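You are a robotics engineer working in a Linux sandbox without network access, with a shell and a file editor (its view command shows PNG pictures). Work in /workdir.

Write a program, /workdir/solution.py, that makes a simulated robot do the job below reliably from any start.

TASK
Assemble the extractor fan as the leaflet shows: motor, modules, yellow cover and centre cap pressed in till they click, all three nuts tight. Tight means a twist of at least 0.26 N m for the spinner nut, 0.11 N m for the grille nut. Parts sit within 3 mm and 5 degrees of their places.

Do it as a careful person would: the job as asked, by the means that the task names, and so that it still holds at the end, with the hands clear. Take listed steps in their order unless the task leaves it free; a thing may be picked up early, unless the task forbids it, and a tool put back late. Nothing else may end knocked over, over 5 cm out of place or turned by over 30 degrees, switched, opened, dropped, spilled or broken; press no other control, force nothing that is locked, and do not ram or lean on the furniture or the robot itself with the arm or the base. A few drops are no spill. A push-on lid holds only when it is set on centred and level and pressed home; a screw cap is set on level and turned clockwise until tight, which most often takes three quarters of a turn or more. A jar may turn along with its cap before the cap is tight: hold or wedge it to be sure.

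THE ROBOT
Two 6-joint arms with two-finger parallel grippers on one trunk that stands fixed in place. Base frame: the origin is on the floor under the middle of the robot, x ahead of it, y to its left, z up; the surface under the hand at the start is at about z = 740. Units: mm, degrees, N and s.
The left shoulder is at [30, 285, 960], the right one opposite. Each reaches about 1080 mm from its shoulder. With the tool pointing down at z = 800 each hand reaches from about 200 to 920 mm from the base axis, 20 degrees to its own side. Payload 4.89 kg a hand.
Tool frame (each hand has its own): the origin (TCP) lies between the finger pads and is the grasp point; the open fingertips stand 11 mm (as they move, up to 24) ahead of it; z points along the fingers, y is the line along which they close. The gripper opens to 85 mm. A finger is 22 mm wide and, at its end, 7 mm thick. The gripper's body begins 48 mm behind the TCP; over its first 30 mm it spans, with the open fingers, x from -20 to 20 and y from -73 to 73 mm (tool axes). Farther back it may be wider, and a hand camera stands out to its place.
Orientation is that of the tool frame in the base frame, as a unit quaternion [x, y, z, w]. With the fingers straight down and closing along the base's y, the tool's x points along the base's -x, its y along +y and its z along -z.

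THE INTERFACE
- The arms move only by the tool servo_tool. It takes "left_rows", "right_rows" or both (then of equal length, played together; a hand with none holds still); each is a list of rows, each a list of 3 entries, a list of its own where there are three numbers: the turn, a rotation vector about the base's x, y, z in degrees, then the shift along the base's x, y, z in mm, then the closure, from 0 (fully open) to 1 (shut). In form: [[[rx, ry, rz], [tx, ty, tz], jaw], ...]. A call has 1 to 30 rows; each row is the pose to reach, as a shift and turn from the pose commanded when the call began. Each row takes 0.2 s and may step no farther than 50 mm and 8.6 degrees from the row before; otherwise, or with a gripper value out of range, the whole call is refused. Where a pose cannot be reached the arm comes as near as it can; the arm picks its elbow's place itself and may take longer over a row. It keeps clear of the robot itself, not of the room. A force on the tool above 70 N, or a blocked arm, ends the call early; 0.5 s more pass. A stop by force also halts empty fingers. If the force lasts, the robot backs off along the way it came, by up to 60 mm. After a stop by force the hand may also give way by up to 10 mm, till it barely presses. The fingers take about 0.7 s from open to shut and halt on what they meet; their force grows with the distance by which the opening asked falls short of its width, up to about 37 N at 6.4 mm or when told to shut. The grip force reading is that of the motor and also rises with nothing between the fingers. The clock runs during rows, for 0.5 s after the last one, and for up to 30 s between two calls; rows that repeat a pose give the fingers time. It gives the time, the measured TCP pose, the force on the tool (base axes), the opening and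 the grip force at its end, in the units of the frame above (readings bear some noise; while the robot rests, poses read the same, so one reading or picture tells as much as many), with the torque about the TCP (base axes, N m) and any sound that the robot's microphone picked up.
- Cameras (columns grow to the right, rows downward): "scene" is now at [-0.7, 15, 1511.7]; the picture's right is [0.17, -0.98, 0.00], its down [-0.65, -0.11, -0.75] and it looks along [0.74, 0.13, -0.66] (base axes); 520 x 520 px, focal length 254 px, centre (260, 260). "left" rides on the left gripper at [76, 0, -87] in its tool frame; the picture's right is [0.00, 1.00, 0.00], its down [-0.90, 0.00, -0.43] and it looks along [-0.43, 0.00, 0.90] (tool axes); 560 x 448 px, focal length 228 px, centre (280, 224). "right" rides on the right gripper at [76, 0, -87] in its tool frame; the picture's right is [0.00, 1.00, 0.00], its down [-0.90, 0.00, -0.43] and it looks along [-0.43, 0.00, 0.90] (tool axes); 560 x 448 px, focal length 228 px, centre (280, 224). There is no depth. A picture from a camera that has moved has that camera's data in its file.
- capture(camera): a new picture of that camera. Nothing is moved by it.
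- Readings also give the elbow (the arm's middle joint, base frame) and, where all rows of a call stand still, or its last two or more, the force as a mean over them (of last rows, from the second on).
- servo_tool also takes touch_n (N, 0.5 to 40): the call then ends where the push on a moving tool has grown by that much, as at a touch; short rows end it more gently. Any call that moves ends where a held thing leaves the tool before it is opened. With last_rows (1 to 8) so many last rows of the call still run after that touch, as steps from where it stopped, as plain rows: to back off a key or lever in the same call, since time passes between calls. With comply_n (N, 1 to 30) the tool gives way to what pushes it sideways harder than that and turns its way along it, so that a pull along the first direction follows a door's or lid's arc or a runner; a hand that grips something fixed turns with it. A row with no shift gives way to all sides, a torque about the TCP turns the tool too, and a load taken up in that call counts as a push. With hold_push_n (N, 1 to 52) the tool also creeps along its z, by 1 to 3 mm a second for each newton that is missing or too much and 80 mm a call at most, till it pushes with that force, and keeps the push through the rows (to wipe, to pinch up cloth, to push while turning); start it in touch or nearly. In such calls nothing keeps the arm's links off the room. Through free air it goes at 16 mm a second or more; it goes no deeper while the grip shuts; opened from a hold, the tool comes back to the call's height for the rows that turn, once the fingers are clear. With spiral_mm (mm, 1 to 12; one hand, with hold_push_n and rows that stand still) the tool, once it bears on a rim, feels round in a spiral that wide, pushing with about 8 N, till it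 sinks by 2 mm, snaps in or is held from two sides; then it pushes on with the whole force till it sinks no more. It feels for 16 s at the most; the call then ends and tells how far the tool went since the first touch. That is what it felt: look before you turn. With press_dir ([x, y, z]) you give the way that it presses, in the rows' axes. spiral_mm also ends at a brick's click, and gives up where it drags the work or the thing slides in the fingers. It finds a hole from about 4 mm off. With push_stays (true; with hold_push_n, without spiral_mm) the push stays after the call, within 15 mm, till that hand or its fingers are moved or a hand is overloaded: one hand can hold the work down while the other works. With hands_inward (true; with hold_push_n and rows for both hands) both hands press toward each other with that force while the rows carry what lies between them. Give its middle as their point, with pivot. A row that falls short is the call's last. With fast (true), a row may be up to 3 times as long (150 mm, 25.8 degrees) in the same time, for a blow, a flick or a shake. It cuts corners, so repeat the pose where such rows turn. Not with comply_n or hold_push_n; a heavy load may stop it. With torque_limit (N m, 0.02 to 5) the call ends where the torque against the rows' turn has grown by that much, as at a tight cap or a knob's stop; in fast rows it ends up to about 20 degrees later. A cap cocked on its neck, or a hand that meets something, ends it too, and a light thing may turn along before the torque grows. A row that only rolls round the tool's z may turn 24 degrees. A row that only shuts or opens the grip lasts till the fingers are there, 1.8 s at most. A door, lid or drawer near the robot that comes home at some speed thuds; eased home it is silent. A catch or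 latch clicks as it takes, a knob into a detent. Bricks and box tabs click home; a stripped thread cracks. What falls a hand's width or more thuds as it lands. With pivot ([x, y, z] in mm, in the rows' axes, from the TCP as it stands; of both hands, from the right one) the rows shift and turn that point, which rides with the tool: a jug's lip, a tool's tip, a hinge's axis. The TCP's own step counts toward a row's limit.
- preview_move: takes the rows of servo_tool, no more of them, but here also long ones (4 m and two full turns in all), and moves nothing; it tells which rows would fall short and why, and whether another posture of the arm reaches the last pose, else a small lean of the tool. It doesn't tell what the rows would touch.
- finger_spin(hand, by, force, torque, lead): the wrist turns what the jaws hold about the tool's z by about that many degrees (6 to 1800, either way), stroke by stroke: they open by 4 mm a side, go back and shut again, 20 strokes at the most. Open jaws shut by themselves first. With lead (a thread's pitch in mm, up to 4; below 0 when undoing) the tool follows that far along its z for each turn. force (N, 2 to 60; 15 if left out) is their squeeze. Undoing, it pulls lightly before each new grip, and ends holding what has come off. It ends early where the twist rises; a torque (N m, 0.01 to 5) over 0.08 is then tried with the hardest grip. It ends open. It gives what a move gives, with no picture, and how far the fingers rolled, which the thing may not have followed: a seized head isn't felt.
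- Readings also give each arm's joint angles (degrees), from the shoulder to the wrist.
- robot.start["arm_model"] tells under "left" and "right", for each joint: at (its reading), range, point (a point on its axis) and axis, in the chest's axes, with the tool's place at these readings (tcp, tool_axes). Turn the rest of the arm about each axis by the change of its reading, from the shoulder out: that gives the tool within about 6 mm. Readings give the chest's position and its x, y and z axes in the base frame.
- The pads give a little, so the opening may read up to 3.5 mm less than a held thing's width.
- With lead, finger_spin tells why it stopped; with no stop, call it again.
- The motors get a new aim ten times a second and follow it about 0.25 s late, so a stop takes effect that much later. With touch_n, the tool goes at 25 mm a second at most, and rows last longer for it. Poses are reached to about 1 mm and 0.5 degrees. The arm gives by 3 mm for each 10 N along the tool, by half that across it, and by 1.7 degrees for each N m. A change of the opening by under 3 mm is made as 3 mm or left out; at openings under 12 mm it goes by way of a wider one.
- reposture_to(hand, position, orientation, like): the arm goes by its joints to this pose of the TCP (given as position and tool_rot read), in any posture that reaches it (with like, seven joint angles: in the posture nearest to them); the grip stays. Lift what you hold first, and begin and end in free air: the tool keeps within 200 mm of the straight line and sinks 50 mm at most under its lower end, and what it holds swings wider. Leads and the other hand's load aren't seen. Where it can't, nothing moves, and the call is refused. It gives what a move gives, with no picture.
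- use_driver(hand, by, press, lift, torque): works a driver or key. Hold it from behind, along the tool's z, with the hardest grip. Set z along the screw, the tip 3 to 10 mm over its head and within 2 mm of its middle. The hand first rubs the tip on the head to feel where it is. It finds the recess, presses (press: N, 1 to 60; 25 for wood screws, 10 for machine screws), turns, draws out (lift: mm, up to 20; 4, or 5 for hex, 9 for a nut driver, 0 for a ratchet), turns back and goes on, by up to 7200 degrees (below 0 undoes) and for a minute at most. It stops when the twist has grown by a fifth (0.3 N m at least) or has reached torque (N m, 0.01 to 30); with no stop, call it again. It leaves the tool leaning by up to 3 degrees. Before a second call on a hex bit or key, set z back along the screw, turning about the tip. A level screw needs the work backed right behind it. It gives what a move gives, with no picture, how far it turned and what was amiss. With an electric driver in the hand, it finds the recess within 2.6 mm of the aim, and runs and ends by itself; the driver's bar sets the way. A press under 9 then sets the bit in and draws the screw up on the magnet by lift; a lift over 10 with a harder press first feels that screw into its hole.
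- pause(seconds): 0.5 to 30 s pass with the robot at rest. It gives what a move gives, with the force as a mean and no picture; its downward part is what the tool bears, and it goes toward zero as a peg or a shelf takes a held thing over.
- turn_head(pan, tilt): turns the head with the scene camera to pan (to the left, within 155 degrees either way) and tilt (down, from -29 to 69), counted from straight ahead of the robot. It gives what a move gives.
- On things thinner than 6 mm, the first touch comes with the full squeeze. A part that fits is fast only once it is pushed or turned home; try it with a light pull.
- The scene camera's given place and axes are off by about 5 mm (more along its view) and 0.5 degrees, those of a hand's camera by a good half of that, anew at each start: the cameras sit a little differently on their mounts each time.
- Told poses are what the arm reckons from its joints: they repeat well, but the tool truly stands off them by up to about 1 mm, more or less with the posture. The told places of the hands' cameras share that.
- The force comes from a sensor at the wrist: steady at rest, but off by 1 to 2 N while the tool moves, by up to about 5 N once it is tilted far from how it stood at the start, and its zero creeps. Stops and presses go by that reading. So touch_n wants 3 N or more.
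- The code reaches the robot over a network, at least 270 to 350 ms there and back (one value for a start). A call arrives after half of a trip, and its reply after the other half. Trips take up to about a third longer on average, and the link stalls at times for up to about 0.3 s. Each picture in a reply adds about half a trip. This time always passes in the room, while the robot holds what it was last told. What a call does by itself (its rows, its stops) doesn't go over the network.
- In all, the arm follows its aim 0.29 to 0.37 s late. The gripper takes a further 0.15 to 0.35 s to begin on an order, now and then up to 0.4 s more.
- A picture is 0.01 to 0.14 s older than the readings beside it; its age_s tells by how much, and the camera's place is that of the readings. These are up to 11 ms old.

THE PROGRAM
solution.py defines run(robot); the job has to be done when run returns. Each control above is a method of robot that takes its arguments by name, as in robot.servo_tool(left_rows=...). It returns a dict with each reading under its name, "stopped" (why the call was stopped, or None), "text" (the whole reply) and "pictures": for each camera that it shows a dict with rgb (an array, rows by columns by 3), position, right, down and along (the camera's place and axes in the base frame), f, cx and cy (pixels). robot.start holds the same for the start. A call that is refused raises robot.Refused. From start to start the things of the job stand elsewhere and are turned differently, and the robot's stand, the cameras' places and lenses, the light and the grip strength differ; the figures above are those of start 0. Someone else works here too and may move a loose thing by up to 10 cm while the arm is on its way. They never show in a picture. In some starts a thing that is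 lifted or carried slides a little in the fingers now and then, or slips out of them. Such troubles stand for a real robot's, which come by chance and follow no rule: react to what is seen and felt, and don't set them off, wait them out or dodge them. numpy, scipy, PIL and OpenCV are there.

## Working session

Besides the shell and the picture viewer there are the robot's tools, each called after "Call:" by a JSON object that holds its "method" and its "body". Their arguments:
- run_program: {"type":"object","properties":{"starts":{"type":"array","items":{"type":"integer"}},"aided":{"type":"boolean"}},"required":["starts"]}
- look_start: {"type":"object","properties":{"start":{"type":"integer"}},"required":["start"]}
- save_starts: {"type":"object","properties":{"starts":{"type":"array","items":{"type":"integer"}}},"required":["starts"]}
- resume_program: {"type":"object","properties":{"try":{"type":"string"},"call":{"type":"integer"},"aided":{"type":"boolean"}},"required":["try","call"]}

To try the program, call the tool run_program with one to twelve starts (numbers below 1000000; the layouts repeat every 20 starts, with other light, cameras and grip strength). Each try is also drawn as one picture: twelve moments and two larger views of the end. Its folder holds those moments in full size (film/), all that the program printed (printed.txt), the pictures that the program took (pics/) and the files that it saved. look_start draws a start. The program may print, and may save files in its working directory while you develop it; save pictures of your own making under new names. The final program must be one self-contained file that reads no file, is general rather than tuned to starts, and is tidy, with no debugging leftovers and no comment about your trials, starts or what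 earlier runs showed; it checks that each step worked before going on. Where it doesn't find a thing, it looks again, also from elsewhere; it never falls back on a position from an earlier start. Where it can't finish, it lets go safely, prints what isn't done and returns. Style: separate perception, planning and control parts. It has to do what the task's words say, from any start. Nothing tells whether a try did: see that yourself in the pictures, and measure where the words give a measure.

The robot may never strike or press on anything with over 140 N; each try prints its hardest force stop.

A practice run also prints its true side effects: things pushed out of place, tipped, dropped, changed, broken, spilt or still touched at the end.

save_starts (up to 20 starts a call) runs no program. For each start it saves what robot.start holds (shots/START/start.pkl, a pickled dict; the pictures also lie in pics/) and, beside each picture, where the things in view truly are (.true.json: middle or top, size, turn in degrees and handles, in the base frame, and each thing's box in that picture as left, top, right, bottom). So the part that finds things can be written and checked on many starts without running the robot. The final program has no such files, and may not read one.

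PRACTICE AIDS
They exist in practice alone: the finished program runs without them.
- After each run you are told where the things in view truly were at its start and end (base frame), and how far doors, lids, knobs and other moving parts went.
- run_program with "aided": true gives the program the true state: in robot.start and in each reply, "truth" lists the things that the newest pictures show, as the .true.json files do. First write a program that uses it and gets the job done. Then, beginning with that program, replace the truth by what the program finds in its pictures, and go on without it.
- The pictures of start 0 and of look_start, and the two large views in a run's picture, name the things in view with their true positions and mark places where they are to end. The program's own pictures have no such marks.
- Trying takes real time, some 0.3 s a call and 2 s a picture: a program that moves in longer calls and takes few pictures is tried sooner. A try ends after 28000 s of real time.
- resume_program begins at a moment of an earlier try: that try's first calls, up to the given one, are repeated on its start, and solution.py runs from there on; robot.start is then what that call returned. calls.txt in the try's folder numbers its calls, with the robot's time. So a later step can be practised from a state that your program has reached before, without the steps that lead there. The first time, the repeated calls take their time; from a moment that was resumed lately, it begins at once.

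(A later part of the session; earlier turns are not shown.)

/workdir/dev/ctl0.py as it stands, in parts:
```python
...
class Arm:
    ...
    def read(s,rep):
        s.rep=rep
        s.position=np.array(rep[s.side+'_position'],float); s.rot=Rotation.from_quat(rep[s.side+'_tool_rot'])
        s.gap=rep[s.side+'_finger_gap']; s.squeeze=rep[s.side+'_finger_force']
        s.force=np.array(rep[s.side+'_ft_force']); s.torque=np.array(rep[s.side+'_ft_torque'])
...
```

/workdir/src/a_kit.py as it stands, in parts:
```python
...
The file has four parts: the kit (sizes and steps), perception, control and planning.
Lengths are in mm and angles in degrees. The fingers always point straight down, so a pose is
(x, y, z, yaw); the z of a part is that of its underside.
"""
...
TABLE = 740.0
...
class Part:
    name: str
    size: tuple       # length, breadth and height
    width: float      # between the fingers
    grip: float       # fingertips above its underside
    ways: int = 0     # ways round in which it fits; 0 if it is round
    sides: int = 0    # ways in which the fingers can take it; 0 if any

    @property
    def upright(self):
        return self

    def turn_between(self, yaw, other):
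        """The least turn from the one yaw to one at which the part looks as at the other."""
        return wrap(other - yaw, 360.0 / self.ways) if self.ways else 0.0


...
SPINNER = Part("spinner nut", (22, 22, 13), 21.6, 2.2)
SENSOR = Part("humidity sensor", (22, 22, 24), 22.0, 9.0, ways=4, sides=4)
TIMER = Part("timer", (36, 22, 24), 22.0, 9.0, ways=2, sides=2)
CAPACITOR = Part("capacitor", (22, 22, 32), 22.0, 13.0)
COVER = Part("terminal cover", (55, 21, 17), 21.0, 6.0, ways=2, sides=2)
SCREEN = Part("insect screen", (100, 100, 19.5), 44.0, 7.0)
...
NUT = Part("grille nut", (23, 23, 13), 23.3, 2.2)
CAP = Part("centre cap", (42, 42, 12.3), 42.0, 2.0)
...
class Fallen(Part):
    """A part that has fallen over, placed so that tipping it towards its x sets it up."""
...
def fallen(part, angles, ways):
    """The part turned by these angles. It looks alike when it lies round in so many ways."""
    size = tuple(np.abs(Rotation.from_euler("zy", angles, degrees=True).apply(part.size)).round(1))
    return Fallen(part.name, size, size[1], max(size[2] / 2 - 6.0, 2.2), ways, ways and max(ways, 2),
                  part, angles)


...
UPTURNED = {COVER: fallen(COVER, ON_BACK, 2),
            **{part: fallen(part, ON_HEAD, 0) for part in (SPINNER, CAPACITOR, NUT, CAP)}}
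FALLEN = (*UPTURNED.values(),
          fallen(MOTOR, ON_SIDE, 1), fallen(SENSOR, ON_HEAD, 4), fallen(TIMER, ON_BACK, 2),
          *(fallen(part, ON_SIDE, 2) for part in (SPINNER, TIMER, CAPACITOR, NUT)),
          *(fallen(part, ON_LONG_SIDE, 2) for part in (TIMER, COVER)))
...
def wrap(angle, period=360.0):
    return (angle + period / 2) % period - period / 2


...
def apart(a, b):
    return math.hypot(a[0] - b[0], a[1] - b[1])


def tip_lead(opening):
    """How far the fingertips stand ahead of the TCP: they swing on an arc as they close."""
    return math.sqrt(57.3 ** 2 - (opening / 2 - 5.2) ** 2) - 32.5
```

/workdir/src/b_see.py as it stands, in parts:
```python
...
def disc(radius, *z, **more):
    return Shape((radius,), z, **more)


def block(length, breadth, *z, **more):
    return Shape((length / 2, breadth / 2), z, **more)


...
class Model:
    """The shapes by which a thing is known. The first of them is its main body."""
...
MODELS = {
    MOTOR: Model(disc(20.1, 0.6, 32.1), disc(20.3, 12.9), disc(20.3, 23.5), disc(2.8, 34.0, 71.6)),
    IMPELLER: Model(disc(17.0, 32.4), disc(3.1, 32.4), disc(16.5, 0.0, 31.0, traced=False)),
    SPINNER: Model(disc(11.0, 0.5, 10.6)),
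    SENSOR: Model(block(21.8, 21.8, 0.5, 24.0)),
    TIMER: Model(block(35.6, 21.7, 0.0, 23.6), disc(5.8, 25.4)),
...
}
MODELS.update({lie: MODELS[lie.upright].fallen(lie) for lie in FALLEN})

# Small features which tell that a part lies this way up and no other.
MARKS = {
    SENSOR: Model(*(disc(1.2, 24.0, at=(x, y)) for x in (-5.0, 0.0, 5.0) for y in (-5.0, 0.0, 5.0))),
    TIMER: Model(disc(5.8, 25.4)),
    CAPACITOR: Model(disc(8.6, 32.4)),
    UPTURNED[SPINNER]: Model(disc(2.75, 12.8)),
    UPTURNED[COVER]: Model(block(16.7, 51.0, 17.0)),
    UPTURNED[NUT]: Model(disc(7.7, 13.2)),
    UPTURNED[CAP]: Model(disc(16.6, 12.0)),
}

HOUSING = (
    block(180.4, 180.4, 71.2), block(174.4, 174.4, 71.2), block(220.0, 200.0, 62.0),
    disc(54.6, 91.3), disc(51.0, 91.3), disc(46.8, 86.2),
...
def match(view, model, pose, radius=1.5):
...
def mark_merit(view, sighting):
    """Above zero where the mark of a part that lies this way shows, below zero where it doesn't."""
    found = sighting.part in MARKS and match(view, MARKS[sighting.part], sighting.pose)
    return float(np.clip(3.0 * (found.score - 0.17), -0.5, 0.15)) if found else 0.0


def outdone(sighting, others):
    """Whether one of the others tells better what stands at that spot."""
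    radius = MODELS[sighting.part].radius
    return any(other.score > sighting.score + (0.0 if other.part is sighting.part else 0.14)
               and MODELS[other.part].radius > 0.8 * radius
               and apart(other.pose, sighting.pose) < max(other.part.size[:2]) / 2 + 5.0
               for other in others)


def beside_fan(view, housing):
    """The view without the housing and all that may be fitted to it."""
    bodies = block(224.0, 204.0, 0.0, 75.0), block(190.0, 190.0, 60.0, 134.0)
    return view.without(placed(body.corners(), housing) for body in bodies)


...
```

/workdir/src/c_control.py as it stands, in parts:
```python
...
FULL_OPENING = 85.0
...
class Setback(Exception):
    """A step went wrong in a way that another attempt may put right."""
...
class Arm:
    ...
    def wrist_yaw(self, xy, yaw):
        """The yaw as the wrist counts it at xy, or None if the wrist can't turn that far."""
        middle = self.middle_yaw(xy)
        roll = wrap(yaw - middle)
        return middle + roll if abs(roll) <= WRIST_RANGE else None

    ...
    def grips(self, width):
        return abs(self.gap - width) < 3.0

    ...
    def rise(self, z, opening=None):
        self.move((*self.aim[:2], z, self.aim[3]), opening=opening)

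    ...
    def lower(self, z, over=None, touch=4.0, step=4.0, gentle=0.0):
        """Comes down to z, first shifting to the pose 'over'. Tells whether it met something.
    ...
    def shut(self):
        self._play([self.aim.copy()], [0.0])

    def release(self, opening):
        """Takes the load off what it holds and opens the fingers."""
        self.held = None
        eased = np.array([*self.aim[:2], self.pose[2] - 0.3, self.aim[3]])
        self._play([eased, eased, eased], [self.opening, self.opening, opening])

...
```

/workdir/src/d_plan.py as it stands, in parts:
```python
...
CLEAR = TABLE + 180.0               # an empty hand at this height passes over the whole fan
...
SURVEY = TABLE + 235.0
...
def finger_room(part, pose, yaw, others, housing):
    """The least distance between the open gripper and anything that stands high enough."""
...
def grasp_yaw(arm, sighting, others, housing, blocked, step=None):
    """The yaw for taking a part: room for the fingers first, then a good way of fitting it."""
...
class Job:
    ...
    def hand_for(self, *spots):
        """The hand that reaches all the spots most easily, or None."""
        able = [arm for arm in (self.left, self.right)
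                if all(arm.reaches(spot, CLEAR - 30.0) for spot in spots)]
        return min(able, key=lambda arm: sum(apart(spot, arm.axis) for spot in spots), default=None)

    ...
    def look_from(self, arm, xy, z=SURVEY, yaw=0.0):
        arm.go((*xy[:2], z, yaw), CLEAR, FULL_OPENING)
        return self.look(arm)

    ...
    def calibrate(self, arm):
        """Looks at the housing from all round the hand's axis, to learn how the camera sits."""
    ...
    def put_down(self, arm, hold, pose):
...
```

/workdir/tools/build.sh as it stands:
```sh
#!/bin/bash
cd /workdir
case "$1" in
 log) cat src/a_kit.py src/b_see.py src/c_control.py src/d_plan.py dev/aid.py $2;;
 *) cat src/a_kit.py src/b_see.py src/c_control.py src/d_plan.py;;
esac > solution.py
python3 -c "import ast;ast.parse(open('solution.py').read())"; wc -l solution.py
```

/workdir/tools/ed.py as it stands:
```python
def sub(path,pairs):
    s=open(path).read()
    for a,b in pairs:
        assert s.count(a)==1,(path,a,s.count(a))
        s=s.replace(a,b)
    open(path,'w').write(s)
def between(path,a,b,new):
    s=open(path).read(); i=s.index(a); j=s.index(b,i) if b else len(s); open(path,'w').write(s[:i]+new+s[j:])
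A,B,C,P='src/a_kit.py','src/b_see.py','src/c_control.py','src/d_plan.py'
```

```bash
cd /workdir && cat src/d_plan.py
```

```text
# ======================================================================================
# Planning
# ======================================================================================

CLEAR = TABLE + 180.0               # an empty hand at this height passes over the whole fan
CARRY = STUD_TOP + 24.0             # and so does a part with its underside at this height
SURVEY = TABLE + 235.0
REST = (430.0, 430.0, TABLE + 250.0)
# Where to look for parts: how far beyond the housing, how far to the hand's own side, and the yaw.
VIEWPOINTS = ((45, 330, 0), (-40, 330, 30), (70, 210, -30), (70, 450, 30), (-170, 250, 0),
              (-170, 0, 0), (-170, 450, 0), (30, 0, 0))
SWING = TABLE + 85.0                # the hand can pitch freely at this height
TIPPING_YAW = 90.0                  # the right hand then tips a part with its wrist well off the table
QUARTER_TURN = (-20.0, 70.0)        # the hand's pitch as it takes a fallen part and as it sets it down
TOPPLE = (-42.0, 75.0)              # the cap can't stand on its rim, so it is tipped past that
ATTEMPTS = 8


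class GiveUp(Exception):
    """The job can't be finished."""


def place_of(step, housing):
    return housing[:2] + turned(step.place, housing[3])


def tool_pose(hold, xy, z, yaw):
    """The pose of the hand that puts the underside of what it holds at xy and z."""
    return np.array([*(xy - turned(hold, yaw)), z - hold[2], yaw])


def finger_room(part, pose, yaw, others, housing):
    """The least distance between the open gripper and anything that stands high enough."""
    half, tips = part.width / 2 + 8.0, pose[2] + part.grip
    outline = [(x, side * (half + y), tips + z) for side in (-1, 1) for x, y, z in (
        (-11, 0, 0), (11, 0, 0), (-11, 8, 0), (11, 8, 0), (-13, 20, 36), (13, 20, 36),
        (-20, 45, 55), (20, 45, 55))] + [(-100, 0, tips + 85)]
    bodies = [(other.pose, other.part.size, other.part.ways) for other in others]
    bodies.append((housing, (220, 200, 124), 2))
    room = 99.0
    for x, y, z in outline:
        point = pose[:2] + turned((x, y), yaw)
        for at, size, angular in bodies:
            if z < at[2] + size[2] + 3.0:
                local = np.abs(turned(point - at[:2], -at[3]))
                room = min(room, max(local - np.array(size[:2]) / 2) if angular
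                           else np.hypot(*local) - size[0] / 2)
    return room


def fitting_yaws(arm, step, housing, turn):
    """(cost, yaw) for each yaw of the hand that fits a part held turned by 'turn'."""
    place, part = place_of(step, housing), step.part
    middle, outward = arm.middle_yaw(place), place - housing[:2]
    best_view = math.degrees(math.atan2(outward[1], outward[0])) if any(step.place) else middle
    ways = part.ways or 24
    options = []
    for k in range(ways):
        yaw = arm.wrist_yaw(place, housing[3] - turn + 360.0 * k / ways)
        if yaw is not None:
            other_way_round = 400.0 if part.ways and k else 0.0
            view = 0.0 if part.ways and not any(step.place) else abs(wrap(yaw - best_view))
            options.append((view + 0.2 * abs(yaw - middle) + other_way_round, yaw))
    return options


def grasp_yaw(arm, sighting, others, housing, blocked, step=None):
    """The yaw for taking a part: room for the fingers first, then a good way of fitting it."""
    part, pose = sighting.part, sighting.pose
    if part.sides:
        yaws = [pose[3] + 360.0 * k / part.sides for k in range(part.sides)]
    elif part.ways:
        yaws = [pose[3] + 90.0 * k for k in range(4)]
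    else:
        yaws = np.arange(-120.0, 121.0, 15.0)
    options = []
    for yaw in yaws:
        yaw = arm.wrist_yaw(pose, yaw)
        if yaw is None:
            continue
        cost = 0.5 * abs(yaw) + 100.0 * max(0.0, 8.0 - finger_room(part, pose, yaw, others, housing))
        cost += sum(2000.0 * max(0.0, 1.0 - abs(wrap(yaw - other, 180.0)) / 60.0) for other in blocked)
        if step is not None and part.ways:
            cost += min(fitting_yaws(arm, step, housing, pose[3] - yaw))[0]
        options.append((cost, yaw))
    return min(options)[1]


def tipping_poses(pose, width, front, height, pitches):
    """Where the hand takes a part in order to tip it forward, and where it sets it down.

    The part's front lies 'front' ahead of its middle. The fingertips stay off the table both times.
    """
    start, end = pitches
    tips = min(front - 12.0, 4.0), max(2.0 - 11.0 * math.sin(math.radians(start)) - height / 2, -6.0)
    taking = tips + turned((0.0, tip_lead(width)), -start)
    return [np.array([*(pose[:2] + turned((ahead, 0.0), yaw)), pose[2] + middle + up, yaw])
            for (ahead, up), middle, yaw in ((taking, height / 2, pose[3]),
                                             (turned(taking, start - end), front, TIPPING_YAW))]


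class Job:
    def __init__(self, robot):
        self.left, self.right = Arm(robot, "left"), Arm(robot, "right")
        self.eyes = Eyes()
        self.housing = None
        self.sightings = []
        self.fitted = []
        self.calibrated = set()
        self.doubted = set()    # parts that may have fallen over
        self.blocked = []       # poses at which the open fingers came down on something
        self.taken_from = None
        self.spot = None
        self.tips = 0

    def run(self):
        try:
            self.find_housing()
            for step in STEPS:
                self.carry_out(step)
                self.fitted.append(step)
            print("The fan is assembled.")
        except (GiveUp, Setback) as reason:
            names = ", ".join(step.part.name for step in STEPS[len(self.fitted):])
            print(f"Stopped: {reason}. Not done: {names}.")
        for arm in (self.left, self.right):
            self.recover(arm)
            self.rest(arm)

    def carry_out(self, step):
        for _ in range(ATTEMPTS):
            try:
                arm, hold = self.fetch(step)
                self.insert(arm, step, hold)
                self.secure(arm, step)
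                return
            except Setback as reason:
                print(f"Trying the {step.part.name} again: {reason}.")
                self.doubted.add(step.part)
                for arm in (self.left, self.right):
                    self.recover(arm)
        raise GiveUp(f"the {step.part.name} could not be fitted")

    # ---- sharing the work between the hands

    def rest(self, arm):
        pose = np.array([REST[0], REST[1] * arm.sign, REST[2], 0.0])
        if np.abs(arm.aim - pose).max() > 10.0:
            arm.go(pose, CLEAR, FULL_OPENING)

    def engage(self, arm):
        """Gets the other hand out of the way and makes sure that this one's camera is known."""
        other = self.left if arm is self.right else self.right
        if other.aim[1] * other.sign < 330.0 or apart(other.aim, self.housing) < 350.0:
            self.rest(other)
        if arm.side not in self.calibrated:
            self.calibrate(arm)
        return arm

    def hand_for(self, *spots):
        """The hand that reaches all the spots most easily, or None."""
        able = [arm for arm in (self.left, self.right)
                if all(arm.reaches(spot, CLEAR - 30.0) for spot in spots)]
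        return min(able, key=lambda arm: sum(apart(spot, arm.axis) for spot in spots), default=None)

    def recover(self, arm):
        """Puts back what the hand holds and takes the hand up."""
        for _ in range(3):
            try:
                if arm.pitch:
                    arm.rise(SWING)
                    arm.tilt(0.0)
                if arm.held is not None:
                    self.put_down(arm, *self.taken_from)
                if arm.aim[2] < CLEAR - 5.0:
                    arm.rise(CLEAR)
                return
            except Setback:
                arm.release(min(arm.gap + 12.0, FULL_OPENING))

    # ---- looking

    def look(self, arm):
        return self.eyes.view(arm.side, arm.picture(), arm.pose, arm.rotation, arm.gap)

    def look_from(self, arm, xy, z=SURVEY, yaw=0.0):
        arm.go((*xy[:2], z, yaw), CLEAR, FULL_OPENING)
        return self.look(arm)

    def find_housing(self):
        for arm in (self.right, self.left):
            for x, y in ((670, -30), (540, -100), (700, -160), (640, 150)):
                self.rest(self.left if arm is self.right else self.right)
                view = self.look_from(arm, (x, y * arm.sign), SURVEY + 15.0)
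                housing = self.eyes.housing(view, self.fitted, self.housing, sure=False)
                if housing is not None:
                    self.housing = housing
                    return
        raise GiveUp("the housing was not found")

    def calibrate(self, arm):
        """Looks at the housing from all round the hand's axis, to learn how the camera sits."""
        spot = arm.within_reach(self.housing, SURVEY)
        middle = arm.middle_yaw(spot)
        views = [self.look_from(arm, spot, z, middle + yaw)
                 for z, yaw in ((CLEAR, 115.0), (CLEAR, -115.0), (CLEAR, 0.0), (SURVEY, 0.0))]
        housing = self.eyes.calibrate(views, self.housing, self.fitted)
        if housing is None:
            self.find_housing()
            raise Setback("the housing was not where it had been seen")
        self.housing = housing
        self.calibrated.add(arm.side)

    def wanted(self):
        return {step.part for step in STEPS[len(self.fitted):]}

    def lies(self, part):
        """The ways of lying in which the part is looked for."""
        return lies_of(part) if part in self.doubted else [part]

    def note(self, sighting):
        """Keeps the newest sighting of a part at a spot, and the likeliest sightings first."""
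        self.sightings = [other for other in self.sightings if other.part is not sighting.part
                          or apart(other.pose, sighting.pose) > 15.0] + [sighting]
        self.sightings.sort(key=lambda other: -other.score)

    def forget(self, spot, part=None):
        """Drops the sightings at the spot: those of one part, or all."""
        self.sightings = [other for other in self.sightings if part not in (None, other.part.upright)
                          or apart(other.pose, spot) > 15.0]

    def search(self, part):
        """Yields where the part has been seen, and looks over the table when that runs out.

        A weak sighting has to wait till the first few looks have brought nothing better.
        """
        arms = (self.left, self.right) if part in (SCREEN, GRILLE) else (self.right, self.left)
        tour, looks = [(arm, viewpoint) for arm in arms for viewpoint in VIEWPOINTS], 0
        for _ in range(60):
            sighting = next((one for one in self.sightings if one.part.upright is part), None)
            if sighting is not None and (sighting.score > 0.58 or looks >= 3):
                yield sighting
            elif looks < len(tour):
                arm, (ahead, aside, yaw) = tour[looks]
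                looks += 1
                self.engage(arm)
                view = self.look_from(arm, self.housing[:2] + (ahead, aside * arm.sign), yaw=yaw)
                for sighting in self.eyes.survey(view, self.wanted().union(self.lies(part)), self.housing):
                    self.note(sighting)

    # ---- taking and putting down

    def fetch(self, step):
        """Takes the part upright in a hand that reaches its place.

        A part that has fallen over, or that has to change hands, is first brought to a free spot.
        """
        for sighting in self.search(step.part):
            place, upright = place_of(step, self.housing), sighting.part is step.part
            if self.hand_for(place) is None:
                raise GiveUp(f"the place of the {step.part.name} is out of reach")
            direct = upright and self.hand_for(sighting.pose, place)
            arm = direct or self.hand_for(sighting.pose)
            if arm is None:
                self.forget(sighting.pose)
            elif direct:
                self.engage(arm)
                if step.part is GRILLE:
                    self.see_housing(self.look_from(arm, self.housing, CLEAR + 20.0))
                hold = self.take(arm, sighting, step)
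                if hold is not None:
                    return arm, hold
            elif not upright and self.ready_for_tipping(sighting):
                self.set_up(self.engage(self.right), sighting)
            else:
                self.bring_to_spot(self.engage(arm), sighting)
        raise (GiveUp if step.part in self.doubted else Setback)(f"the {step.part.name} was not found")

    def bring_to_spot(self, arm, sighting):
        """Puts the part on a bare spot of the table in front of the housing that both hands reach."""
        if self.spot is None:
            spots = [np.array([self.housing[0] - back, y]) for back in (250, 300)
                     for y in (0, -60, 60, -120, 120)]
            view = self.look_from(arm, (self.housing[0] - 230, 0.0))
            self.spot = next((spot for spot in spots if self.eyes.bare(view, spot, 50.0)
                              and self.left.reaches(spot, SURVEY) and self.right.reaches(spot, SURVEY)), None)
        if self.spot is None:
            raise GiveUp("there is no room to put a part down")
        hold = self.take(arm, sighting)
        if hold is not None:
            yaw = TIPPING_YAW if isinstance(arm.held, Fallen) else arm.aim[3] + hold[3]
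            self.put_down(arm, hold, np.array([*self.spot, TABLE, yaw]))

    def approach(self, arm, sighting, step=None):
        """Hovers over the part till a look shows it right below, lying as it was thought to.

        Returns its pose and that of the hand for taking it, or None.
        """
        part, upright = sighting.part, sighting.part.upright
        for _ in range(4):
            others = [other for other in self.sightings if apart(other.pose, sighting.pose) > 15.0]
            blocked = [pose[3] for pose in self.blocked if apart(pose, sighting.pose) < 10.0]
            opening = part.width + (7.0 if blocked else 16.0)
            yaw = grasp_yaw(arm, sighting, others, self.housing, blocked, step)
            z = sighting.pose[2] + part.size[2] + 24.0 + tip_lead(opening)
            low = apart(arm.aim, sighting.pose) < 20.0
            arm.go((*sighting.pose[:2], z, yaw), z if low else CLEAR, opening)
            seen = self.eyes.part(self.look(arm), self.lies(upright), sighting.pose,
                                  self.wanted() - {upright}, self.housing)
            self.forget(sighting.pose, upright)
            if seen is None:
                return None
            self.note(seen)
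            if seen.part is not part or not arm.reaches(seen.pose, CLEAR - 30.0):
                return None
            turn = part.turn_between(sighting.pose[3], seen.pose[3])
            seen.pose[3] = sighting.pose[3] + turn
            if apart(seen.pose, sighting.pose) < 7.0 and abs(turn) < 10.0:
                return seen.pose, np.array([*seen.pose[:2], z, yaw + turn])
            sighting = seen
        return None

    def take(self, arm, sighting, step=None):
        """Takes the part. Returns the hold, which is its pose in the hand, or None if it is gone."""
        part, found = sighting.part, self.approach(arm, sighting, step)
        if found is None:
            return None
        pose, over = found
        grip_z = pose[2] + part.grip + tip_lead(part.width)
        arm.lower(grip_z, over=over, touch=5.0, step=5.0)
        if arm.pose[2] > grip_z + 2.5:
            self.blocked.append(over)
            raise Setback("the fingers came down on something")
        arm.shut()
        along, turn = turned(pose - arm.pose, -arm.pose[3])[0], wrap(pose[3] - arm.pose[3])
        hold = np.array([along, 0.0, pose[2] - arm.pose[2], 90.0 * round(turn / 90) if part.sides else turn])
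        seen = self.eyes.hold(self.look(arm), part, hold, axis=0) if arm.grips(part.width) else None
        if seen is None or abs(seen[0] - hold[0]) > 1.8 or abs(seen[3] - hold[3]) > 2.5:
            arm.release(part.width + 16.0)
            raise Setback("the fingers did not close on its middle")
        arm.held = part
        self.forget(pose)
        self.taken_from = hold, pose
        return hold

    def put_down(self, arm, hold, pose):
        part = arm.held
        yaw = arm.wrist_yaw(pose, pose[3] - hold[3]) or 0.0
        above = tool_pose(hold, pose[:2], pose[2] + 35.0, yaw)
        arm.go(above, CARRY - hold[2])
        arm.lower(above[2] - 38.0)
        arm.release(part.width + 14.0)
        arm.rise(CLEAR)
        self.note(Sighting(part, np.array([*pose[:3], yaw + hold[3]]), 1.0))

    # ---- setting up what has fallen over

    def ready_for_tipping(self, sighting):
        return (self.spot is not None and apart(sighting.pose, self.spot) < 40.0
                and abs(sighting.part.turn_between(TIPPING_YAW, sighting.pose[3])) < 30.0)

    def set_up(self, arm, sighting):
        """Tips a fallen part forward. As that is always the same way, it comes upright in the end.

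        A cube may have its top at either flank, so it is now and then tipped sideways.
        """
        lie, found = sighting.part, self.approach(arm, sighting)
        if found is None:
            return
        self.tips += 1
        sideways = 90.0 if lie.ways == 4 and self.tips % 4 == 0 else 0.0
        pose, front, height = found[0].copy(), MODELS[lie].front, lie.size[2]
        pose[3] = TIPPING_YAW + lie.turn_between(TIPPING_YAW, pose[3]) + sideways
        self.tip(arm, lie, pose, front, height, TOPPLE if lie.upright is CAP else QUARTER_TURN)
        pose[3] = TIPPING_YAW
        if lie in UPTURNED.values() and lie.upright is not CAP:
            self.tip(arm, lie, pose, height / 2, 2 * front, QUARTER_TURN)
        self.forget(pose)
        self.note(Sighting(lie.upright, pose + (0.0, 0.0, 0.0, lie.angles[0]), 1.0))

    def tip(self, arm, lie, pose, front, height, pitches):
        """Takes the part with the hand pitched back, and sets it down with the hand pitched forward."""
        taking, landing = tipping_poses(pose, lie.width, front, height, pitches)
        arm.go((*taking[:2], SWING, taking[3]), SWING, lie.width + 14.0)
        arm.tilt(pitches[0])
        arm.lower(taking[2], over=(*taking[:2], SWING, taking[3]), touch=5.0, step=5.0)
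        arm.shut()
        if arm.grips(lie.width):
            arm.held = lie
            self.taken_from = np.array([0.0, 0.0, pose[2] - taking[2] - 8.0, 0.0]), pose.copy()
            arm.go((*landing[:2], SWING, landing[3]), SWING)
            arm.tilt(pitches[1])
            arm.lower(landing[2] - 1.0, touch=3.0, gentle=8.0)
        arm.release(lie.width + 14.0)
        arm.rise(SWING)
        arm.tilt(0.0)

    # ---- fitting

    def see_housing(self, view):
        housing = self.eyes.housing(view, self.fitted, self.housing)
        if housing is None:
            raise Setback("the housing could not be made out")
        self.housing = housing

    def see_hold(self, view, part, hold):
        """The hold, put right if the view shows that the part has slid in the fingers."""
        seen = self.eyes.hold(view, part, hold)
        return hold if seen is None else np.where(np.abs(seen - hold) > 1.5, seen, hold)

    def line_up(self, arm, step, hold, z, near=5.0):
        """Holds the part over its place with its underside at z, till a look bears that out.

        Returns the hold as now seen and the pose of the hand that is right for it.
        """
        def pose_for():
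            yaw = min(fitting_yaws(arm, step, self.housing, hold[3]))[1]
            if not step.part.ways and apart(arm.aim, place_of(step, self.housing)) < 10.0:
                yaw = arm.aim[3]
            return tool_pose(hold, place_of(step, self.housing), z, yaw)

        for _ in range(4):
            pose = pose_for()
            if not arm.reaches(pose, pose[2] - 60.0):
                raise Setback("its place is out of this hand's reach")
            close = apart(arm.aim, pose) < 5.0 and abs(arm.aim[3] - pose[3]) < 5.0
            arm.go(pose, pose[2] if close else CARRY - hold[2])
            view = self.look(arm)
            hold = self.see_hold(view, step.part, hold)
            if step.part is not GRILLE:
                self.see_housing(view.without([bulk(step.part, shifted(arm.pose, hold, arm.pose[3]))]))
            pose = pose_for()
            if apart(pose, arm.aim) < near and abs(pose[3] - arm.aim[3]) < 5.0:
                return hold, pose
        raise Setback("it could not be lined up with its place")

    def insert(self, arm, step, hold):
        """Lowers the part into its place, until it rests there."""
        hover, rest = TABLE + step.entry + 14.0, TABLE + step.seat + step.proud
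        if hover < CARRY - 25.0:
            hold, _ = self.line_up(arm, step, hold, CARRY, near=20.0)
        for attempt in range(3):
            hold, pose = self.line_up(arm, step, hold, hover)
            arm.clicked = False
            arm.lower(rest - hold[2] - 4.0, over=(*pose[:2], arm.aim[2], pose[3]), step=3.0, gentle=12.0)
            if arm.pose[2] + hold[2] > rest + 1.5:
                arm.sink(rest - hold[2] - 4.0)
            if arm.pose[2] + hold[2] > rest + 1.5:
                arm.push(7.0)
            if arm.pose[2] + hold[2] > rest + 2.5:
                hold = self.see_hold(self.look(arm), step.part, hold)
            if arm.pose[2] + hold[2] > rest + 2.5 and attempt > 0:
                arm.push(9.0, spiral_mm=3.0)
            if arm.pose[2] + hold[2] <= rest + 2.5:
                return
            arm.rise(hover - hold[2])
        raise Setback("it did not go into its place")

    def secure(self, arm, step):
        if step.twist:
            self.screw(arm, step)
        elif step.press:
            self.press(arm, step)
        if arm.held is not None:
            arm.release(step.part.width + 10.0)
        arm.rise(max(CLEAR, arm.aim[2] + 40.0))

    def press(self, arm, step):
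        """Presses the part home with the shut fingertips; on the motor they are there already."""
        part = step.part
        top = TABLE + step.seat + part.size[2]
        if part is not MOTOR:
            arm.release(part.width + 9.0)
            arm.rise(top + 10.0 + tip_lead(0.0))
            arm.shut()
            arm.lower(top - 2.0 + tip_lead(0.0), touch=3.0, step=2.0)
        for more in (0.0, 10.0, 10.0):
            arm.push(step.press + more, rows=6)
            if arm.clicked if step.clicks else arm.tips < top + 2.0:
                return
        raise Setback("it did not click home")

    def screw(self, arm, step):
        """Runs the nut down clockwise in long strokes, then tightens it slowly by the twist."""
        part = step.part
        xy, middle = arm.aim[:2].copy(), arm.middle_yaw(arm.aim)
        seat_z = TABLE + step.seat + part.grip + tip_lead(part.width)
        goal = min(step.twist + 0.08, 0.30)
        total, slow = 0.0, False

        def regrip(yaw):
            down = min(PITCH * total / 360.0, step.proud)
            arm.regrip((*xy, seat_z + step.proud - down, yaw), part.width + 9.0)
            if not arm.grips(part.width):
                arm.held = None
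                raise Setback("it came off its thread")

        while total < 12 * 360.0:
            room = arm.aim[3] - (middle - WRIST_RANGE)
            if slow:
                got, stopped = arm.roll(-min(room, 116.0), 4.0, sink=1.5, torque_limit=goal)
            else:
                got, stopped = arm.roll(-room, 24.0, sink=PITCH * room / 360.0, torque_limit=0.1)
            total += got
            if slow and stopped:
                break
            slow = stopped or abs(arm.twist) > 0.07
            regrip(arm.aim[3] if slow and room - got > 120.0 else middle + WRIST_RANGE)
        else:
            raise GiveUp(f"the {part.name} did not tighten")
        if total < 3.5 * 360.0:
            raise GiveUp(f"the {part.name} jammed on its thread")
        regrip(max(arm.aim[3], middle - WRIST_RANGE + 100.0))
        arm.roll(-30.0, 2.0, sink=1.5, torque_limit=goal)
        arm.roll(-25.0 if part is SPINNER else -6.0, 3.0, sink=0.5)


def run(robot):
    Job(robot).run()
```

```bash
cd /workdir && cat dev/aid.py && cat dev/spill.py && cat tmp/t32.py && cat tmp/t36.py && cat tools/stat.py tools/lg.sh && ls && ls runs 2>/dev/null | tail -30
```

```text
# ---- dev: truth-backed perception and logging
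import pickle, time
NAMES={'motor':'fan motor','impeller':'fan impeller','spinner nut':'spinner nut','humidity sensor':'humidity sensor','timer':'timer module','capacitor':'motor capacitor','terminal cover':'terminal cover','insect screen':'insect screen','grille':'front grille','grille nut':'grille nut','centre cap':'centre cap'}
STD=('t:','left_','right_','chest','head pan','left joints','right joints','truth','pictures')
_print=print
LOG=open('log.txt','w',buffering=1)
def print(*a):
    _print(*a,file=LOG)
    if a and not str(a[0]).startswith(('  ','STEP')): _print(*a)
class Dev: truth=[]; n=0; t=0; job=None; rows=[]
def tr(name,truth=None): return [t for t in (Dev.truth if truth is None else truth) if t['name']==name]
def tpose(t,part=None):
    yaw=t['yaw']
    if part is not None and part.ways: yaw=-90+wrap(yaw+90,360/part.ways)
    return np.array([*t['centre'][:2],t['foot_top_z'][0],yaw],float)
class Spy:
    def __init__(s,robot): s.r=robot; s.start=robot.start; s.Refused=robot.Refused
    def __getattr__(s,name):
        f=getattr(s.r,name)
        def call(**k):
            rep=f(**k); Dev.n+=1; Dev.t=rep.get('t',Dev.t); Dev.truth=rep.get('truth') or []
            if name!='capture':
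                side='left' if 'left_rows' in k or k.get('hand')=='left' else 'right'
                ex=[l[:60]+'..'+l[-25:] if len(l)>90 else l for l in rep['text'].split('\n') if not l.startswith(STD)]
                o={a:round(b,2) for a,b in k.items() if not a.endswith('rows') and a!='hand'}
                arm=getattr(Dev.job,side); x=Rotation.from_quat(rep[side+'_tool_rot']).apply([-1,0,0])
                step=STEPS[min(len(Dev.job.fitted),len(STEPS)-1)]
                p=rep[side+'_position']
                T=sorted(tr(NAMES[step.part.name]),key=lambda t:apart(t['centre'],p))[:1]+tr('fan housing')
                print(f"  #{Dev.n} t={rep['t']} {side[0]} n={len(k.get(side+'_rows',[]))} p={p} y={math.degrees(math.atan2(x[1],x[0])):.0f} F={rep[side+'_ft_force']} Tz={rep[side+'_ft_torque'][2]} g={rep[side+'_finger_gap']}/{rep[side+'_finger_force']:.0f}",o or '',ex or '','|',*[f"{t['name'][-4:]}{[int(v) for v in (*t['centre'][:2],t['foot_top_z'][0],t['yaw'],t['tilt'])]}" for t in T])
            return rep
        return call
_look=Job.look
def look(self,arm):
    P=arm.picture(); step=STEPS[min(len(self.fitted),len(STEPS)-1)]
    name=f"v{Dev.n:03d}"
    pickle.dump(dict(pic=P,side=arm.side,pose=arm.pose,q=arm.rotation.as_quat(),gap=arm.gap,truth=Dev.truth,fitted=len(self.fitted),held=arm.held and arm.held.name,t=Dev.t,mount=self.eyes.mounts.get(arm.side) if arm.side in self.calibrated else None),open(name+'.pkl','wb'))
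    v=self.eyes.view(arm.side,P,arm.pose,arm.rotation,arm.gap); v.truth=Dev.truth; v.name=name
    print(f"  #{Dev.n} look {arm.side} {step.part.name}")
    return v
Job.look=look
_carry=Job.carry_out
def carry_out(self,step):
    print(f"STEP {step.part.name} t={Dev.t} call {Dev.n}"); _carry(self,step)
Job.carry_out=carry_out
def _near(name,p,truth):
    T=sorted(tr(name,truth),key=lambda t:apart(t['centre'],p))
    return (np.array([*T[0]['centre'][:2],T[0]['foot_top_z'][0],T[0]['yaw']],float),T[0]['tilt']) if T else (None,None)
def _fmt(a): return None if a is None else np.round(a,1).tolist()
def _wrapm(name,show):
    f=getattr(Eyes,name)
    def g(self,view,*a,**k):
        t0=time.process_time(); r=f(self,view,*a,**k)
        try: print(f"  EYES {name} {time.process_time()-t0:.1f}s",show(self,view,r,*a,**k))
        except Exception as e: print('  EYES logfail',name,repr(e))
        return r
    setattr(Eyes,name,g)
def _sh(self,view,r,fitted,*a,**k):
    if r is None: return None
    t,_=_near('fan housing',r,view.truth); m=match(view,fan_model(fitted),r)
    return _fmt(r),'err',None if t is None else _fmt([*(r-t)[:2],wrap((r-t)[3])]),round(float(m.score),2)
def _sp(self,view,r,part,*a,**k):
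    if r is None: return None
    part=r.part; t,tilt=_near(NAMES[part.name],r.pose,view.truth)
    return getattr(part,'angles','up'),tilt,_fmt(r.pose),'err',None if t is None else _fmt([*(r.pose-t)[:3],wrap((r.pose-t)[3],360/part.ways) if part.ways else 0]),round(float(r.score),2)
def _sho(self,view,r,part,hold,axis=2):
    t,tilt=_near(NAMES[part.name],view.hand,view.truth)
    return 'axis',axis,'hold',_fmt(hold),'seen-hold',None if r is None else _fmt(r-hold),'true-hold',None if t is None else _fmt([*(np.array([*turned(t-view.hand,-view.hand[3]),t[2]-view.hand[2]])-hold[:3]),tilt])
_wrapm('housing',_sh); _wrapm('part',_sp); _wrapm('hold',_sho)
_wrapm('survey',lambda self,view,r,*a:[(s.part.name[-5:]+('*' if isinstance(s.part,Fallen) else ''),*np.round(s.pose).astype(int).tolist(),round(float(s.score),2)) for s in r])
_wrapm('calibrate',lambda self,views,r,*a:(_fmt(r),_fmt(self.mounts[views[0].side][0])))
_wrapm('bare',lambda self,view,r,*a:r)
def run(robot):
    Dev.job=Job(Spy(robot)); Dev.job.run()
    print('END t',Dev.t,'cpu',round(time.process_time()))
_fetch=Job.fetch
def fetch(self,step):
    arm,hold=_fetch(self,step)
    if not hasattr(self,'todo'):
        self.rng=np.random.default_rng(int(abs(self.housing[0])*1000)%100000)
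        self.todo={STEPS[i] for i in self.rng.choice([0,2,3,4,5,6,9,10,11],4,replace=False)}
    if step in self.todo and arm is self.right:
        self.todo.remove(step)
        arm.go((*arm.aim[:2],TABLE+125-hold[2]*0,60.),TABLE+125); arm.tilt(self.rng.uniform(35,60))
        arm.release(step.part.width+25.); arm.rise(CLEAR); arm.tilt(0.); self.look(arm)
        print('SPILL',step.part.name,[(t['centre'],t['tilt']) for t in tr(NAMES[step.part.name])])
        raise Setback('spilt')
    return arm,hold
Job.fetch=fetch
_set=Job.set_up
def set_up(self,arm,s):
    print('  SETUP',s.part.name,s.part.angles,np.round(s.pose)); _set(self,arm,s)
Job.set_up=set_up
exec(open('/workdir/tools/pv.py').read())
import multiprocessing as mp
def kind(lie): return 'up' if not isinstance(lie,Fallen) else {ON_SIDE:'side',ON_HEAD:'head',ON_LONG_SIDE:'long',ON_BACK:'head'}[lie.angles]
def work(r):
    f,n,tilt,size,_=r
    d=pickle.load(open('runs/'+f,'rb')); d['f']='runs/'+f; part=PARTS[n]; v=cview(d); out={}
    T=min([t for t in d['truth'] if t['name']==NAMES[n]],key=lambda t:apart(t['centre'],v.hand),default=None)
    at=np.array(T['centre'][:2] if T and apart(T['centre'],v.hand)<40 else v.hand[:2],float)
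    h=np.array([0.,0,740,0]) if not tposes(d,'fan housing') else tposes(d,'fan housing')[0]
    t0=time.process_time()
    s=Eyes().part(v,lies_of(part),at,set(PARTS.values())-{part,GRILLE,SCREEN} if d['fitted']==0 else {s.part for s in STEPS[d['fitted']:]}-{part},h)
    return f,n,tilt,size,s and (kind(s.part),round(apart(s.pose,at)),round(s.score,2)),time.process_time()-t0
if __name__=='__main__':
    R=pickle.load(open('tmp/lies.pkl','rb')); R=[r for i,r in enumerate(R) if r[2]>10 or i%2]
    with mp.Pool(2) as p: R=p.map(work,R,8)
    pickle.dump(R,open('tmp/lies2.pkl','wb'))
    import collections
    G=collections.defaultdict(collections.Counter)
    for f,n,tilt,size,s,t in R: G[n,int(round(tilt/90))*90][s and (s[0] if s[1]<(25 if n=='motor' else 6) else 'far '+s[0])]+=1
    for k in sorted(G): print(k,dict(G[k]))
    print(np.mean([r[-1] for r in R]))
exec(open('/workdir/tools/pv.py').read())
R=pickle.load(open('tmp/lies.pkl','rb'))
def load(f):
    d=pickle.load(open('runs/'+f,'rb')); d['f']='runs/'+f; return cview(d)
H=[f for f,n,t,s,o in R if n=='grille nut' and t>170]+[f'027_start45/v{n}.pkl' for n in (340,342,351,354)]
V=[load(f) for f in H]; lie=UPTURNED[NUT]
def at(v):
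    T=[t for t in v.d['truth'] if t['name']=='grille nut' and apart(t['centre'],v.hand)<20]
    return np.array([*T[0]['centre'][:2],T[0]['foot_top_z'][0],0.]) if T else np.array([*v.hand[:2],740.,0])
def mk(p): return Model(disc(p[0],p[1],p[2]),disc(p[3],p[2],p[4]),disc(p[5],p[4]))
def best(v,m):
    return max((fit(v,m,at(v)+(dx,dy,0,0)) for dx in(-1.5,1.5) for dy in (-1.5,1.5)),key=lambda r:r[1].score)
p=np.array([12.,0.3,9.8,7.7,13.2,2.9])
def sc(p): return np.mean([best(v,mk(p))[1].score for v in V])
b=sc(p); print(b)
for step in (.5,.25):
    for i in range(6):
        for s in (-1,1):
            while True:
                q=p.copy(); q[i]+=s*step; c=sc(q)
                if c>b+.001: p,b=q,c
                else: break
    print(p,b)
ims=[]
for v in V:
    pose,m=best(v,mk(p)); u=best(v,MODELS[NUT])
    ims.append(label(overlay(v,[],4,28,pose+(0,0,8,0)),f"{m.score:.2f} up {u[1].score:.2f}"))
for v in V:
    pose,m=best(v,mk(p))
    ims.append(label(overlay(v,[(mk(p),pose)],4,28,pose+(0,0,8,0)),f"{match(v,Model(disc(p[3],p[4])),pose).score:.2f}"))
sheet(ims,5)
import sys,re,glob,ast,numpy as np,collections
np.set_printoptions(suppress=True,precision=2,linewidth=170)
S=collections.defaultdict(list)
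for f in sorted(glob.glob(f'/workdir/runs/{sys.argv[1]}*/log.txt')):
    step=None; run=f.split('/')[-2]; n=0; looks=collections.Counter(); ev=[]
    for l in open(f):
        m=re.match(r'  #(\d+)',l)
        if m: n=int(m.group(1))
        if l.startswith('STEP'): step=l[5:].split(' t=')[0]
        if 'spiral' in l: ev.append(f'spiral {step}#{n}')
        if "'hold_push_n': 7" in l: ev.append(f'push7 {step}#{n}')
        if l.startswith(('Trying','Stopped')): ev.append(f'#{n} '+l.strip())
        m=re.match(r'  EYES (\w+) [\d.]+s (.*)',l)
        if not m: continue
        try: r=ast.literal_eval(m.group(2))
        except Exception: continue
        k=m.group(1)
        if r is None or (k=='hold' and r[5] is None): ev.append(f'{k} None {step}#{n}'); continue
        if k=='survey': looks['survey']+=1
        if k=='hold' and r[7]:
            if r[1]==0: S['x',step].append((r[5][0],r[5][3]))
            else:
                S['z',step].append((r[5][2]-r[7][2],r[5][3]))
                if abs(r[5][2])>1.5: ev.append(f'slide {step}#{n} seen {r[5][2]} true {r[7][:3]}')
        if k=='part' and r[2]: S['part',step].append((*r[2],r[3]))
        if k=='housing' and r[2]: S['housing',step].append((*r[2],r[3]))
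    print(run,looks['survey'],'; '.join(ev))
if len(sys.argv)>2:
  for k in sorted(S,key=str):
    a=np.array(S[k]); print(k,len(a),'mean',a.mean(0),'std',a.std(0),'min',a.min(0),'max',a.max(0))
#!/bin/bash
# lg.sh rundir from to
awk -v a=$2 -v b=$3 '{ if (match($0,/^  #[0-9]+/)) n=substr($0,4,RLENGTH-3)+0; if(n>=a&&n<=b) print}' /workdir/runs/$1/log.txt | sed -E -e "s/\['stopped in row ([0-9]+) \((left|right) hand\): the force on the tool[^]]*\]/TOUCH\1/" -e "s/\['stopped in row ([0-9]+) \((left|right) hand\): the torque[^]]*\]/TORQ\1/" -e "s/, /,/g" -e "s/  +/ /g" -e "s/'//g" -e "s/ t=[0-9.]+//" | cut -c1-${4:-210}
dev
pics
py
runs
shots
solution.py
src
start0
tmp
tools
023_start77
023_start79
024_start40
024_start41
024_start42
024_start43
024_start44
024_start45
024_start46
024_start47
025_start41
025_start47
025_start48
025_start56
026_start30
026_start39
026_start41
026_start42
026_start43
026_start45
026_start48
026_start56
027_start30
027_start39
027_start41
027_start42
027_start43
027_start45
027_start48
027_start56
```

```bash
cd /workdir && cp -r src tmp/src_v2a && cat > tmp/e.py <<'EOF'
exec(open('tools/ed.py').read())
sub(A,[('''Lengths are in mm and angles in degrees. The fingers always point straight down, so a pose is
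(x, y, z, yaw); the z of a part is that of its underside.''','''Lengths are in mm and angles in degrees. A pose is (x, y, z, yaw), and the z of a part is that
of its underside. The fingers point straight down, except while they set up a fallen part.'''),
('''    size: tuple       # length, breadth and height
    width: float      # between the fingers
    grip: float       # fingertips above its underside
    ways: int = 0     # ways round in which it fits; 0 if it is round
    sides: int = 0    # ways in which the fingers can take it; 0 if any
''','''    size: tuple           # length, breadth and height
    width: float          # between the fingers
    grip: float           # fingertips above its underside
    ways: int = 0         # ways round in which it fits; 0 if it is round
    flats: bool = False   # whether the fingers have to be square to it
'''),
('''    def turn_between(self''','''    def span(self, turn):
        """Its width between the fingers when it is turned by so much against them."""
        return self.size[0] if self.flats and abs(wrap(turn, 180.0)) > 45.0 else self.width

    def turn_between(self'''),
('ways=4, sides=4','ways=4, flats=True'),
('9.0, ways=2, sides=2','9.0, ways=2, flats=True'),
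('6.0, ways=2, sides=2','6.0, ways=2, flats=True'),
('''    return Fallen(part.name, size, size[1], max(size[2] / 2 - 6.0, 2.2), ways, ways and max(ways, 2),
                  part, angles)''','''    return Fallen(part.name, size, size[1], max(size[2] / 2 - 4.0, 2.2), ways, ways > 0, part, angles)'''),
])
between(B,'MODELS.update({lie','HOUSING = (','''MODELS.update({lie: MODELS[lie.upright].fallen(lie) for lie in FALLEN})
MODELS[UPTURNED[NUT]] = Model(disc(12.0, 1.8, 11.3), disc(8.2, 11.3, 13.7), disc(2.9, 13.7))

# Small features which tell that a part lies this way up, and the score above which they are there.
MARKS = {
    SENSOR: (Model(*(disc(1.2, 24.0, at=(x, y)) for x in (-5, 0, 5) for y in (-5, 0, 5))), 0.25),
    TIMER: (Model(disc(5.8, 25.4)), 0.35),
    CAPACITOR: (Model(disc(8.6, 32.4)), 0.5),
    UPTURNED[SPINNER]: (Model(disc(2.75, 12.8)), 0.25),
    UPTURNED[COVER]: (Model(block(16.7, 51.0, 17.0)), 0.25),
    UPTURNED[NUT]: (Model(disc(8.2, 13.7)), 0.15),
    UPTURNED[CAP]: (Model(disc(16.6, 12.0)), 0.22),
}

''')
between(B,'    found = sighting.part in MARKS','def outdone','''    if sighting.part not in MARKS:
        return 0.0
    mark, least = MARKS[sighting.part]
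    found = match(view, mark, sighting.pose)
    return float(np.clip(3.0 * (found.score - least), -0.5, 0.15)) if found else 0.0


''')
between(B,'def outdone','def beside_fan','''def outdone(sighting, others):
    """Whether one of the others tells better what stands at that spot."""
    def margin(other):
        unlikely = isinstance(sighting.part, Fallen) and not isinstance(other.part, Fallen)
        return 0.0 if unlikely or other.part is sighting.part else 0.14

    return any(other.score > sighting.score + margin(other)
               and MODELS[other.part].radius > 0.8 * MODELS[sighting.part].radius
               and apart(other.pose, sighting.pose) < max(other.part.size[:2]) / 2 + 5.0
               for other in others)


''')
sub(P,[('half, tips = part.width / 2 + 8.0,','half, tips = part.span(pose[3] - yaw) / 2 + 8.0,'),
('''    """The yaw for taking a part: room for the fingers first, then a good way of fitting it."""
    part, pose = sighting.part, sighting.pose
    if part.sides:
        yaws = [pose[3] + 360.0 * k / part.sides for k in range(part.sides)]
    elif part.ways:
        yaws = [pose[3] + 90.0 * k for k in range(4)]
    else:
        yaws = np.arange(-120.0, 121.0, 15.0)
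    options = []
    for yaw in yaws:
        yaw = arm.wrist_yaw(pose, yaw)
        if yaw is None:
            continue
        cost = 0.5 * abs(yaw) + 100.0 * max(0.0, 8.0 - finger_room(part, pose, yaw, others, housing))
''','''    """The yaw for taking a part: room for the fingers first, then a good way of fitting it.

    A part that is only to be moved, not fitted in a step, may also be taken by its ends.
    """
    part, pose = sighting.part, sighting.pose
    widest = part.width if step else FULL_OPENING - 25.0
    options = []
    for yaw in pose[3] + np.arange(0.0, 360.0, 90.0) if part.ways else np.arange(-120.0, 121.0, 15.0):
        yaw = arm.wrist_yaw(pose, yaw)
        if yaw is None or part.span(pose[3] - yaw) > widest:
            continue
        cost = 0.5 * abs(yaw) + 100.0 * max(0.0, 8.0 - finger_room(part, pose, yaw, others, housing))
'''),
('''        views = [self.look_from(arm, spot, z, middle + yaw)
                 for z, yaw in ((CLEAR, 115.0), (CLEAR, -115.0), (CLEAR, 0.0), (SURVEY, 0.0))]
        housing = self.eyes.calibrate(views, self.housing, self.fitted)
''','''        views = [self.look_from(arm, spot, z, middle + yaw)
                 for z, yaw in ((CLEAR, 115.0), (CLEAR, -115.0), (CLEAR, 0.0), (SURVEY, 0.0))]
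        housing = self.eyes.housing(views[-1], self.fitted, self.housing, sure=False)
        if housing is not None:
            housing = self.eyes.calibrate(views, housing, self.fitted)
'''),
('''        A part that has fallen over, or that has to change hands, is first brought to a free spot.
''','''        A part that has fallen over, is hemmed in or has to change hands is first brought to a free spot.
'''),
('''            direct = upright and self.hand_for(sighting.pose, place)
''','''            direct = upright and len(self.blocked_yaws(sighting)) < 2 and self.hand_for(sighting.pose, place)
'''),
('''    def bring_to_spot(self''','''    def blocked_yaws(self, sighting):
        return [pose[3] for pose in self.blocked if apart(pose, sighting.pose) < 10.0]

    def bring_to_spot(self'''),
('''            self.put_down(arm, hold, np.array([*self.spot, TABLE, yaw]))
''','''            self.put_down(arm, hold, np.array([*self.spot, TABLE, yaw]))
            self.tips = 0
'''),
('''            blocked = [pose[3] for pose in self.blocked if apart(pose, sighting.pose) < 10.0]
            opening = part.width + (7.0 if blocked else 16.0)
            yaw = grasp_yaw(arm, sighting, others, self.housing, blocked, step)
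''','''            blocked = self.blocked_yaws(sighting)
            yaw = grasp_yaw(arm, sighting, others, self.housing, blocked, step)
            opening = part.span(sighting.pose[3] - yaw) + (7.0 if blocked else 16.0)
'''),
('''        grip_z = pose[2] + part.grip + tip_lead(part.width)
        arm.lower(grip_z, over=over, touch=5.0, step=5.0)
        if arm.pose[2] > grip_z + 2.5:
            self.blocked.append(over)
            raise Setback("the fingers came down on something")
        arm.shut()
''','''        width = part.span(pose[3] - over[3])
        grip_z = pose[2] + part.grip + tip_lead(width)
        arm.lower(grip_z, over=over, touch=5.0, step=5.0)
        if arm.pose[2] > grip_z + 2.5:
            if step or arm.tips > pose[2] + part.size[2] - 4.0:
                self.blocked.append(over)
                raise Setback("the fingers came down on something")
            arm.rise(arm.pose[2] + 1.0)
        arm.shut()
'''),
('if part.sides else turn])','if part.flats else turn])'),
('axis=0) if arm.grips(part.width) else None','axis=0) if arm.grips(width) else None'),
('''            arm.release(part.width + 16.0)
''','''            arm.release(width + 16.0)
'''),
('''        arm.lower(above[2] - 38.0)
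        arm.release(part.width + 14.0)
''','''        arm.lower(above[2] - 38.0)
        arm.release(arm.gap + 14.0)
'''),
])
EOF
./py tmp/e.py && tools/build.sh && grep -n "sides" src/*.py dev/*.py tools/*.py; cat tools/pv.py; grep -h "'torque_limit': 0\.\(19\|3\)" runs/02[0-7]_start*/log.txt | grep " n=15 " | grep -c stopped;  grep -h "'torque_limit': 0\.\(19\|3\)" runs/02[0-7]_start*/log.txt | grep " n=15 " | grep -vc stopped
```

```text
1476 solution.py
import sys,time; sys.path.insert(0,'/workdir/tools')
from data import *
from PIL import Image
exec(open('/workdir/src/a_kit.py').read()); exec(compile(open('/workdir/src/b_see.py').read(),'b_see','exec'))
NAMES={'motor':'fan motor','impeller':'fan impeller','spinner nut':'spinner nut','humidity sensor':'humidity sensor','timer':'timer module','capacitor':'motor capacitor','terminal cover':'terminal cover','insect screen':'insect screen','grille':'front grille','grille nut':'grille nut','centre cap':'centre cap'}
PARTS={s.part.name:s.part for s in STEPS}
np.set_printoptions(suppress=True,precision=2,linewidth=170)
def told_mount(d):
    P=d['pic']; r=Rotation.from_quat(d['q'])
    return r.inv().apply(np.array(P['position'])-d['pose'][:3]),r.inv()*Rotation.from_matrix(np.array([P['right'],P['down'],P['along']]).T)
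def mkview(d,mount=None):
    v=View(d['side'],d['pic'],d['pose'],Rotation.from_quat(d['q']),d['gap'],told_mount(d) if mount is None else mount); v.d=d; return v
def tposes(d,name): return [np.array([*t['centre'][:2],t['foot_top_z'][0],t['yaw']],float) for t in d['truth'] if t['name']==NAMES.get(name,name)]
def overlay(v,items,scale=3,half=None,at=None,gamma=.75):
    im=(255*(v.d['pic']['rgb']/255.)**gamma).astype(np.uint8); im[v.clear==0]//=2
    im=cv2.resize(im,None,fx=scale,fy=scale,interpolation=cv2.INTER_CUBIC)
    for model,pose in items:
        m=match(v,model,pose)
        if m is None: continue
        uv=v.project(placed(m.points,pose)); e=np.abs(((uv-m.targets)*m.normals).sum(1))
        for u,s,e in zip(uv,m.strengths,e):
            cv2.circle(im,tuple(np.round(((u+.5)*scale-.5)*16).astype(int)),16,(255,0,255) if s>.5 and e<.7 else (0,255,255),-1,cv2.LINE_AA,4)
    if half:
        c=(v.project(np.array([at[:3]]))[0]*scale).astype(int) if at is not None else np.array([280,230])*scale
        h=int(half*scale); im=np.pad(im,((h,h),(h,h),(0,0))); c=np.clip(c,0,np.array([560,448])*scale).astype(int); im=im[c[1]:c[1]+2*h,c[0]:c[0]+2*h]
    return np.ascontiguousarray(im)
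def label(im,t): cv2.putText(im,t,(3,13),0,.45,(255,0,0),1,cv2.LINE_AA); return im
def sheet(ims,cols,out='/workdir/tmp/a.png'):
    ims=list(ims)
    while len(ims)%cols: ims.append(np.zeros_like(ims[0]))
    Image.fromarray(np.vstack([np.hstack(ims[i:i+cols]) for i in range(0,len(ims),cols)])).save(out)

import os,itertools
def runof(d): return d['f'].split('/')[-2]
MOUNTS={}
for f in glob.glob('/workdir/tmp/mounts*.pkl'): MOUNTS.update(pickle.load(open(f,'rb')))
def cview(d): return mkview(d,d.get("mount") or MOUNTS.get((runof(d),d["side"])))
def inhand(e,v): return np.array([*turned(e[:2],-v.hand[3]),e[2],wrap(e[3])])
90
0
```

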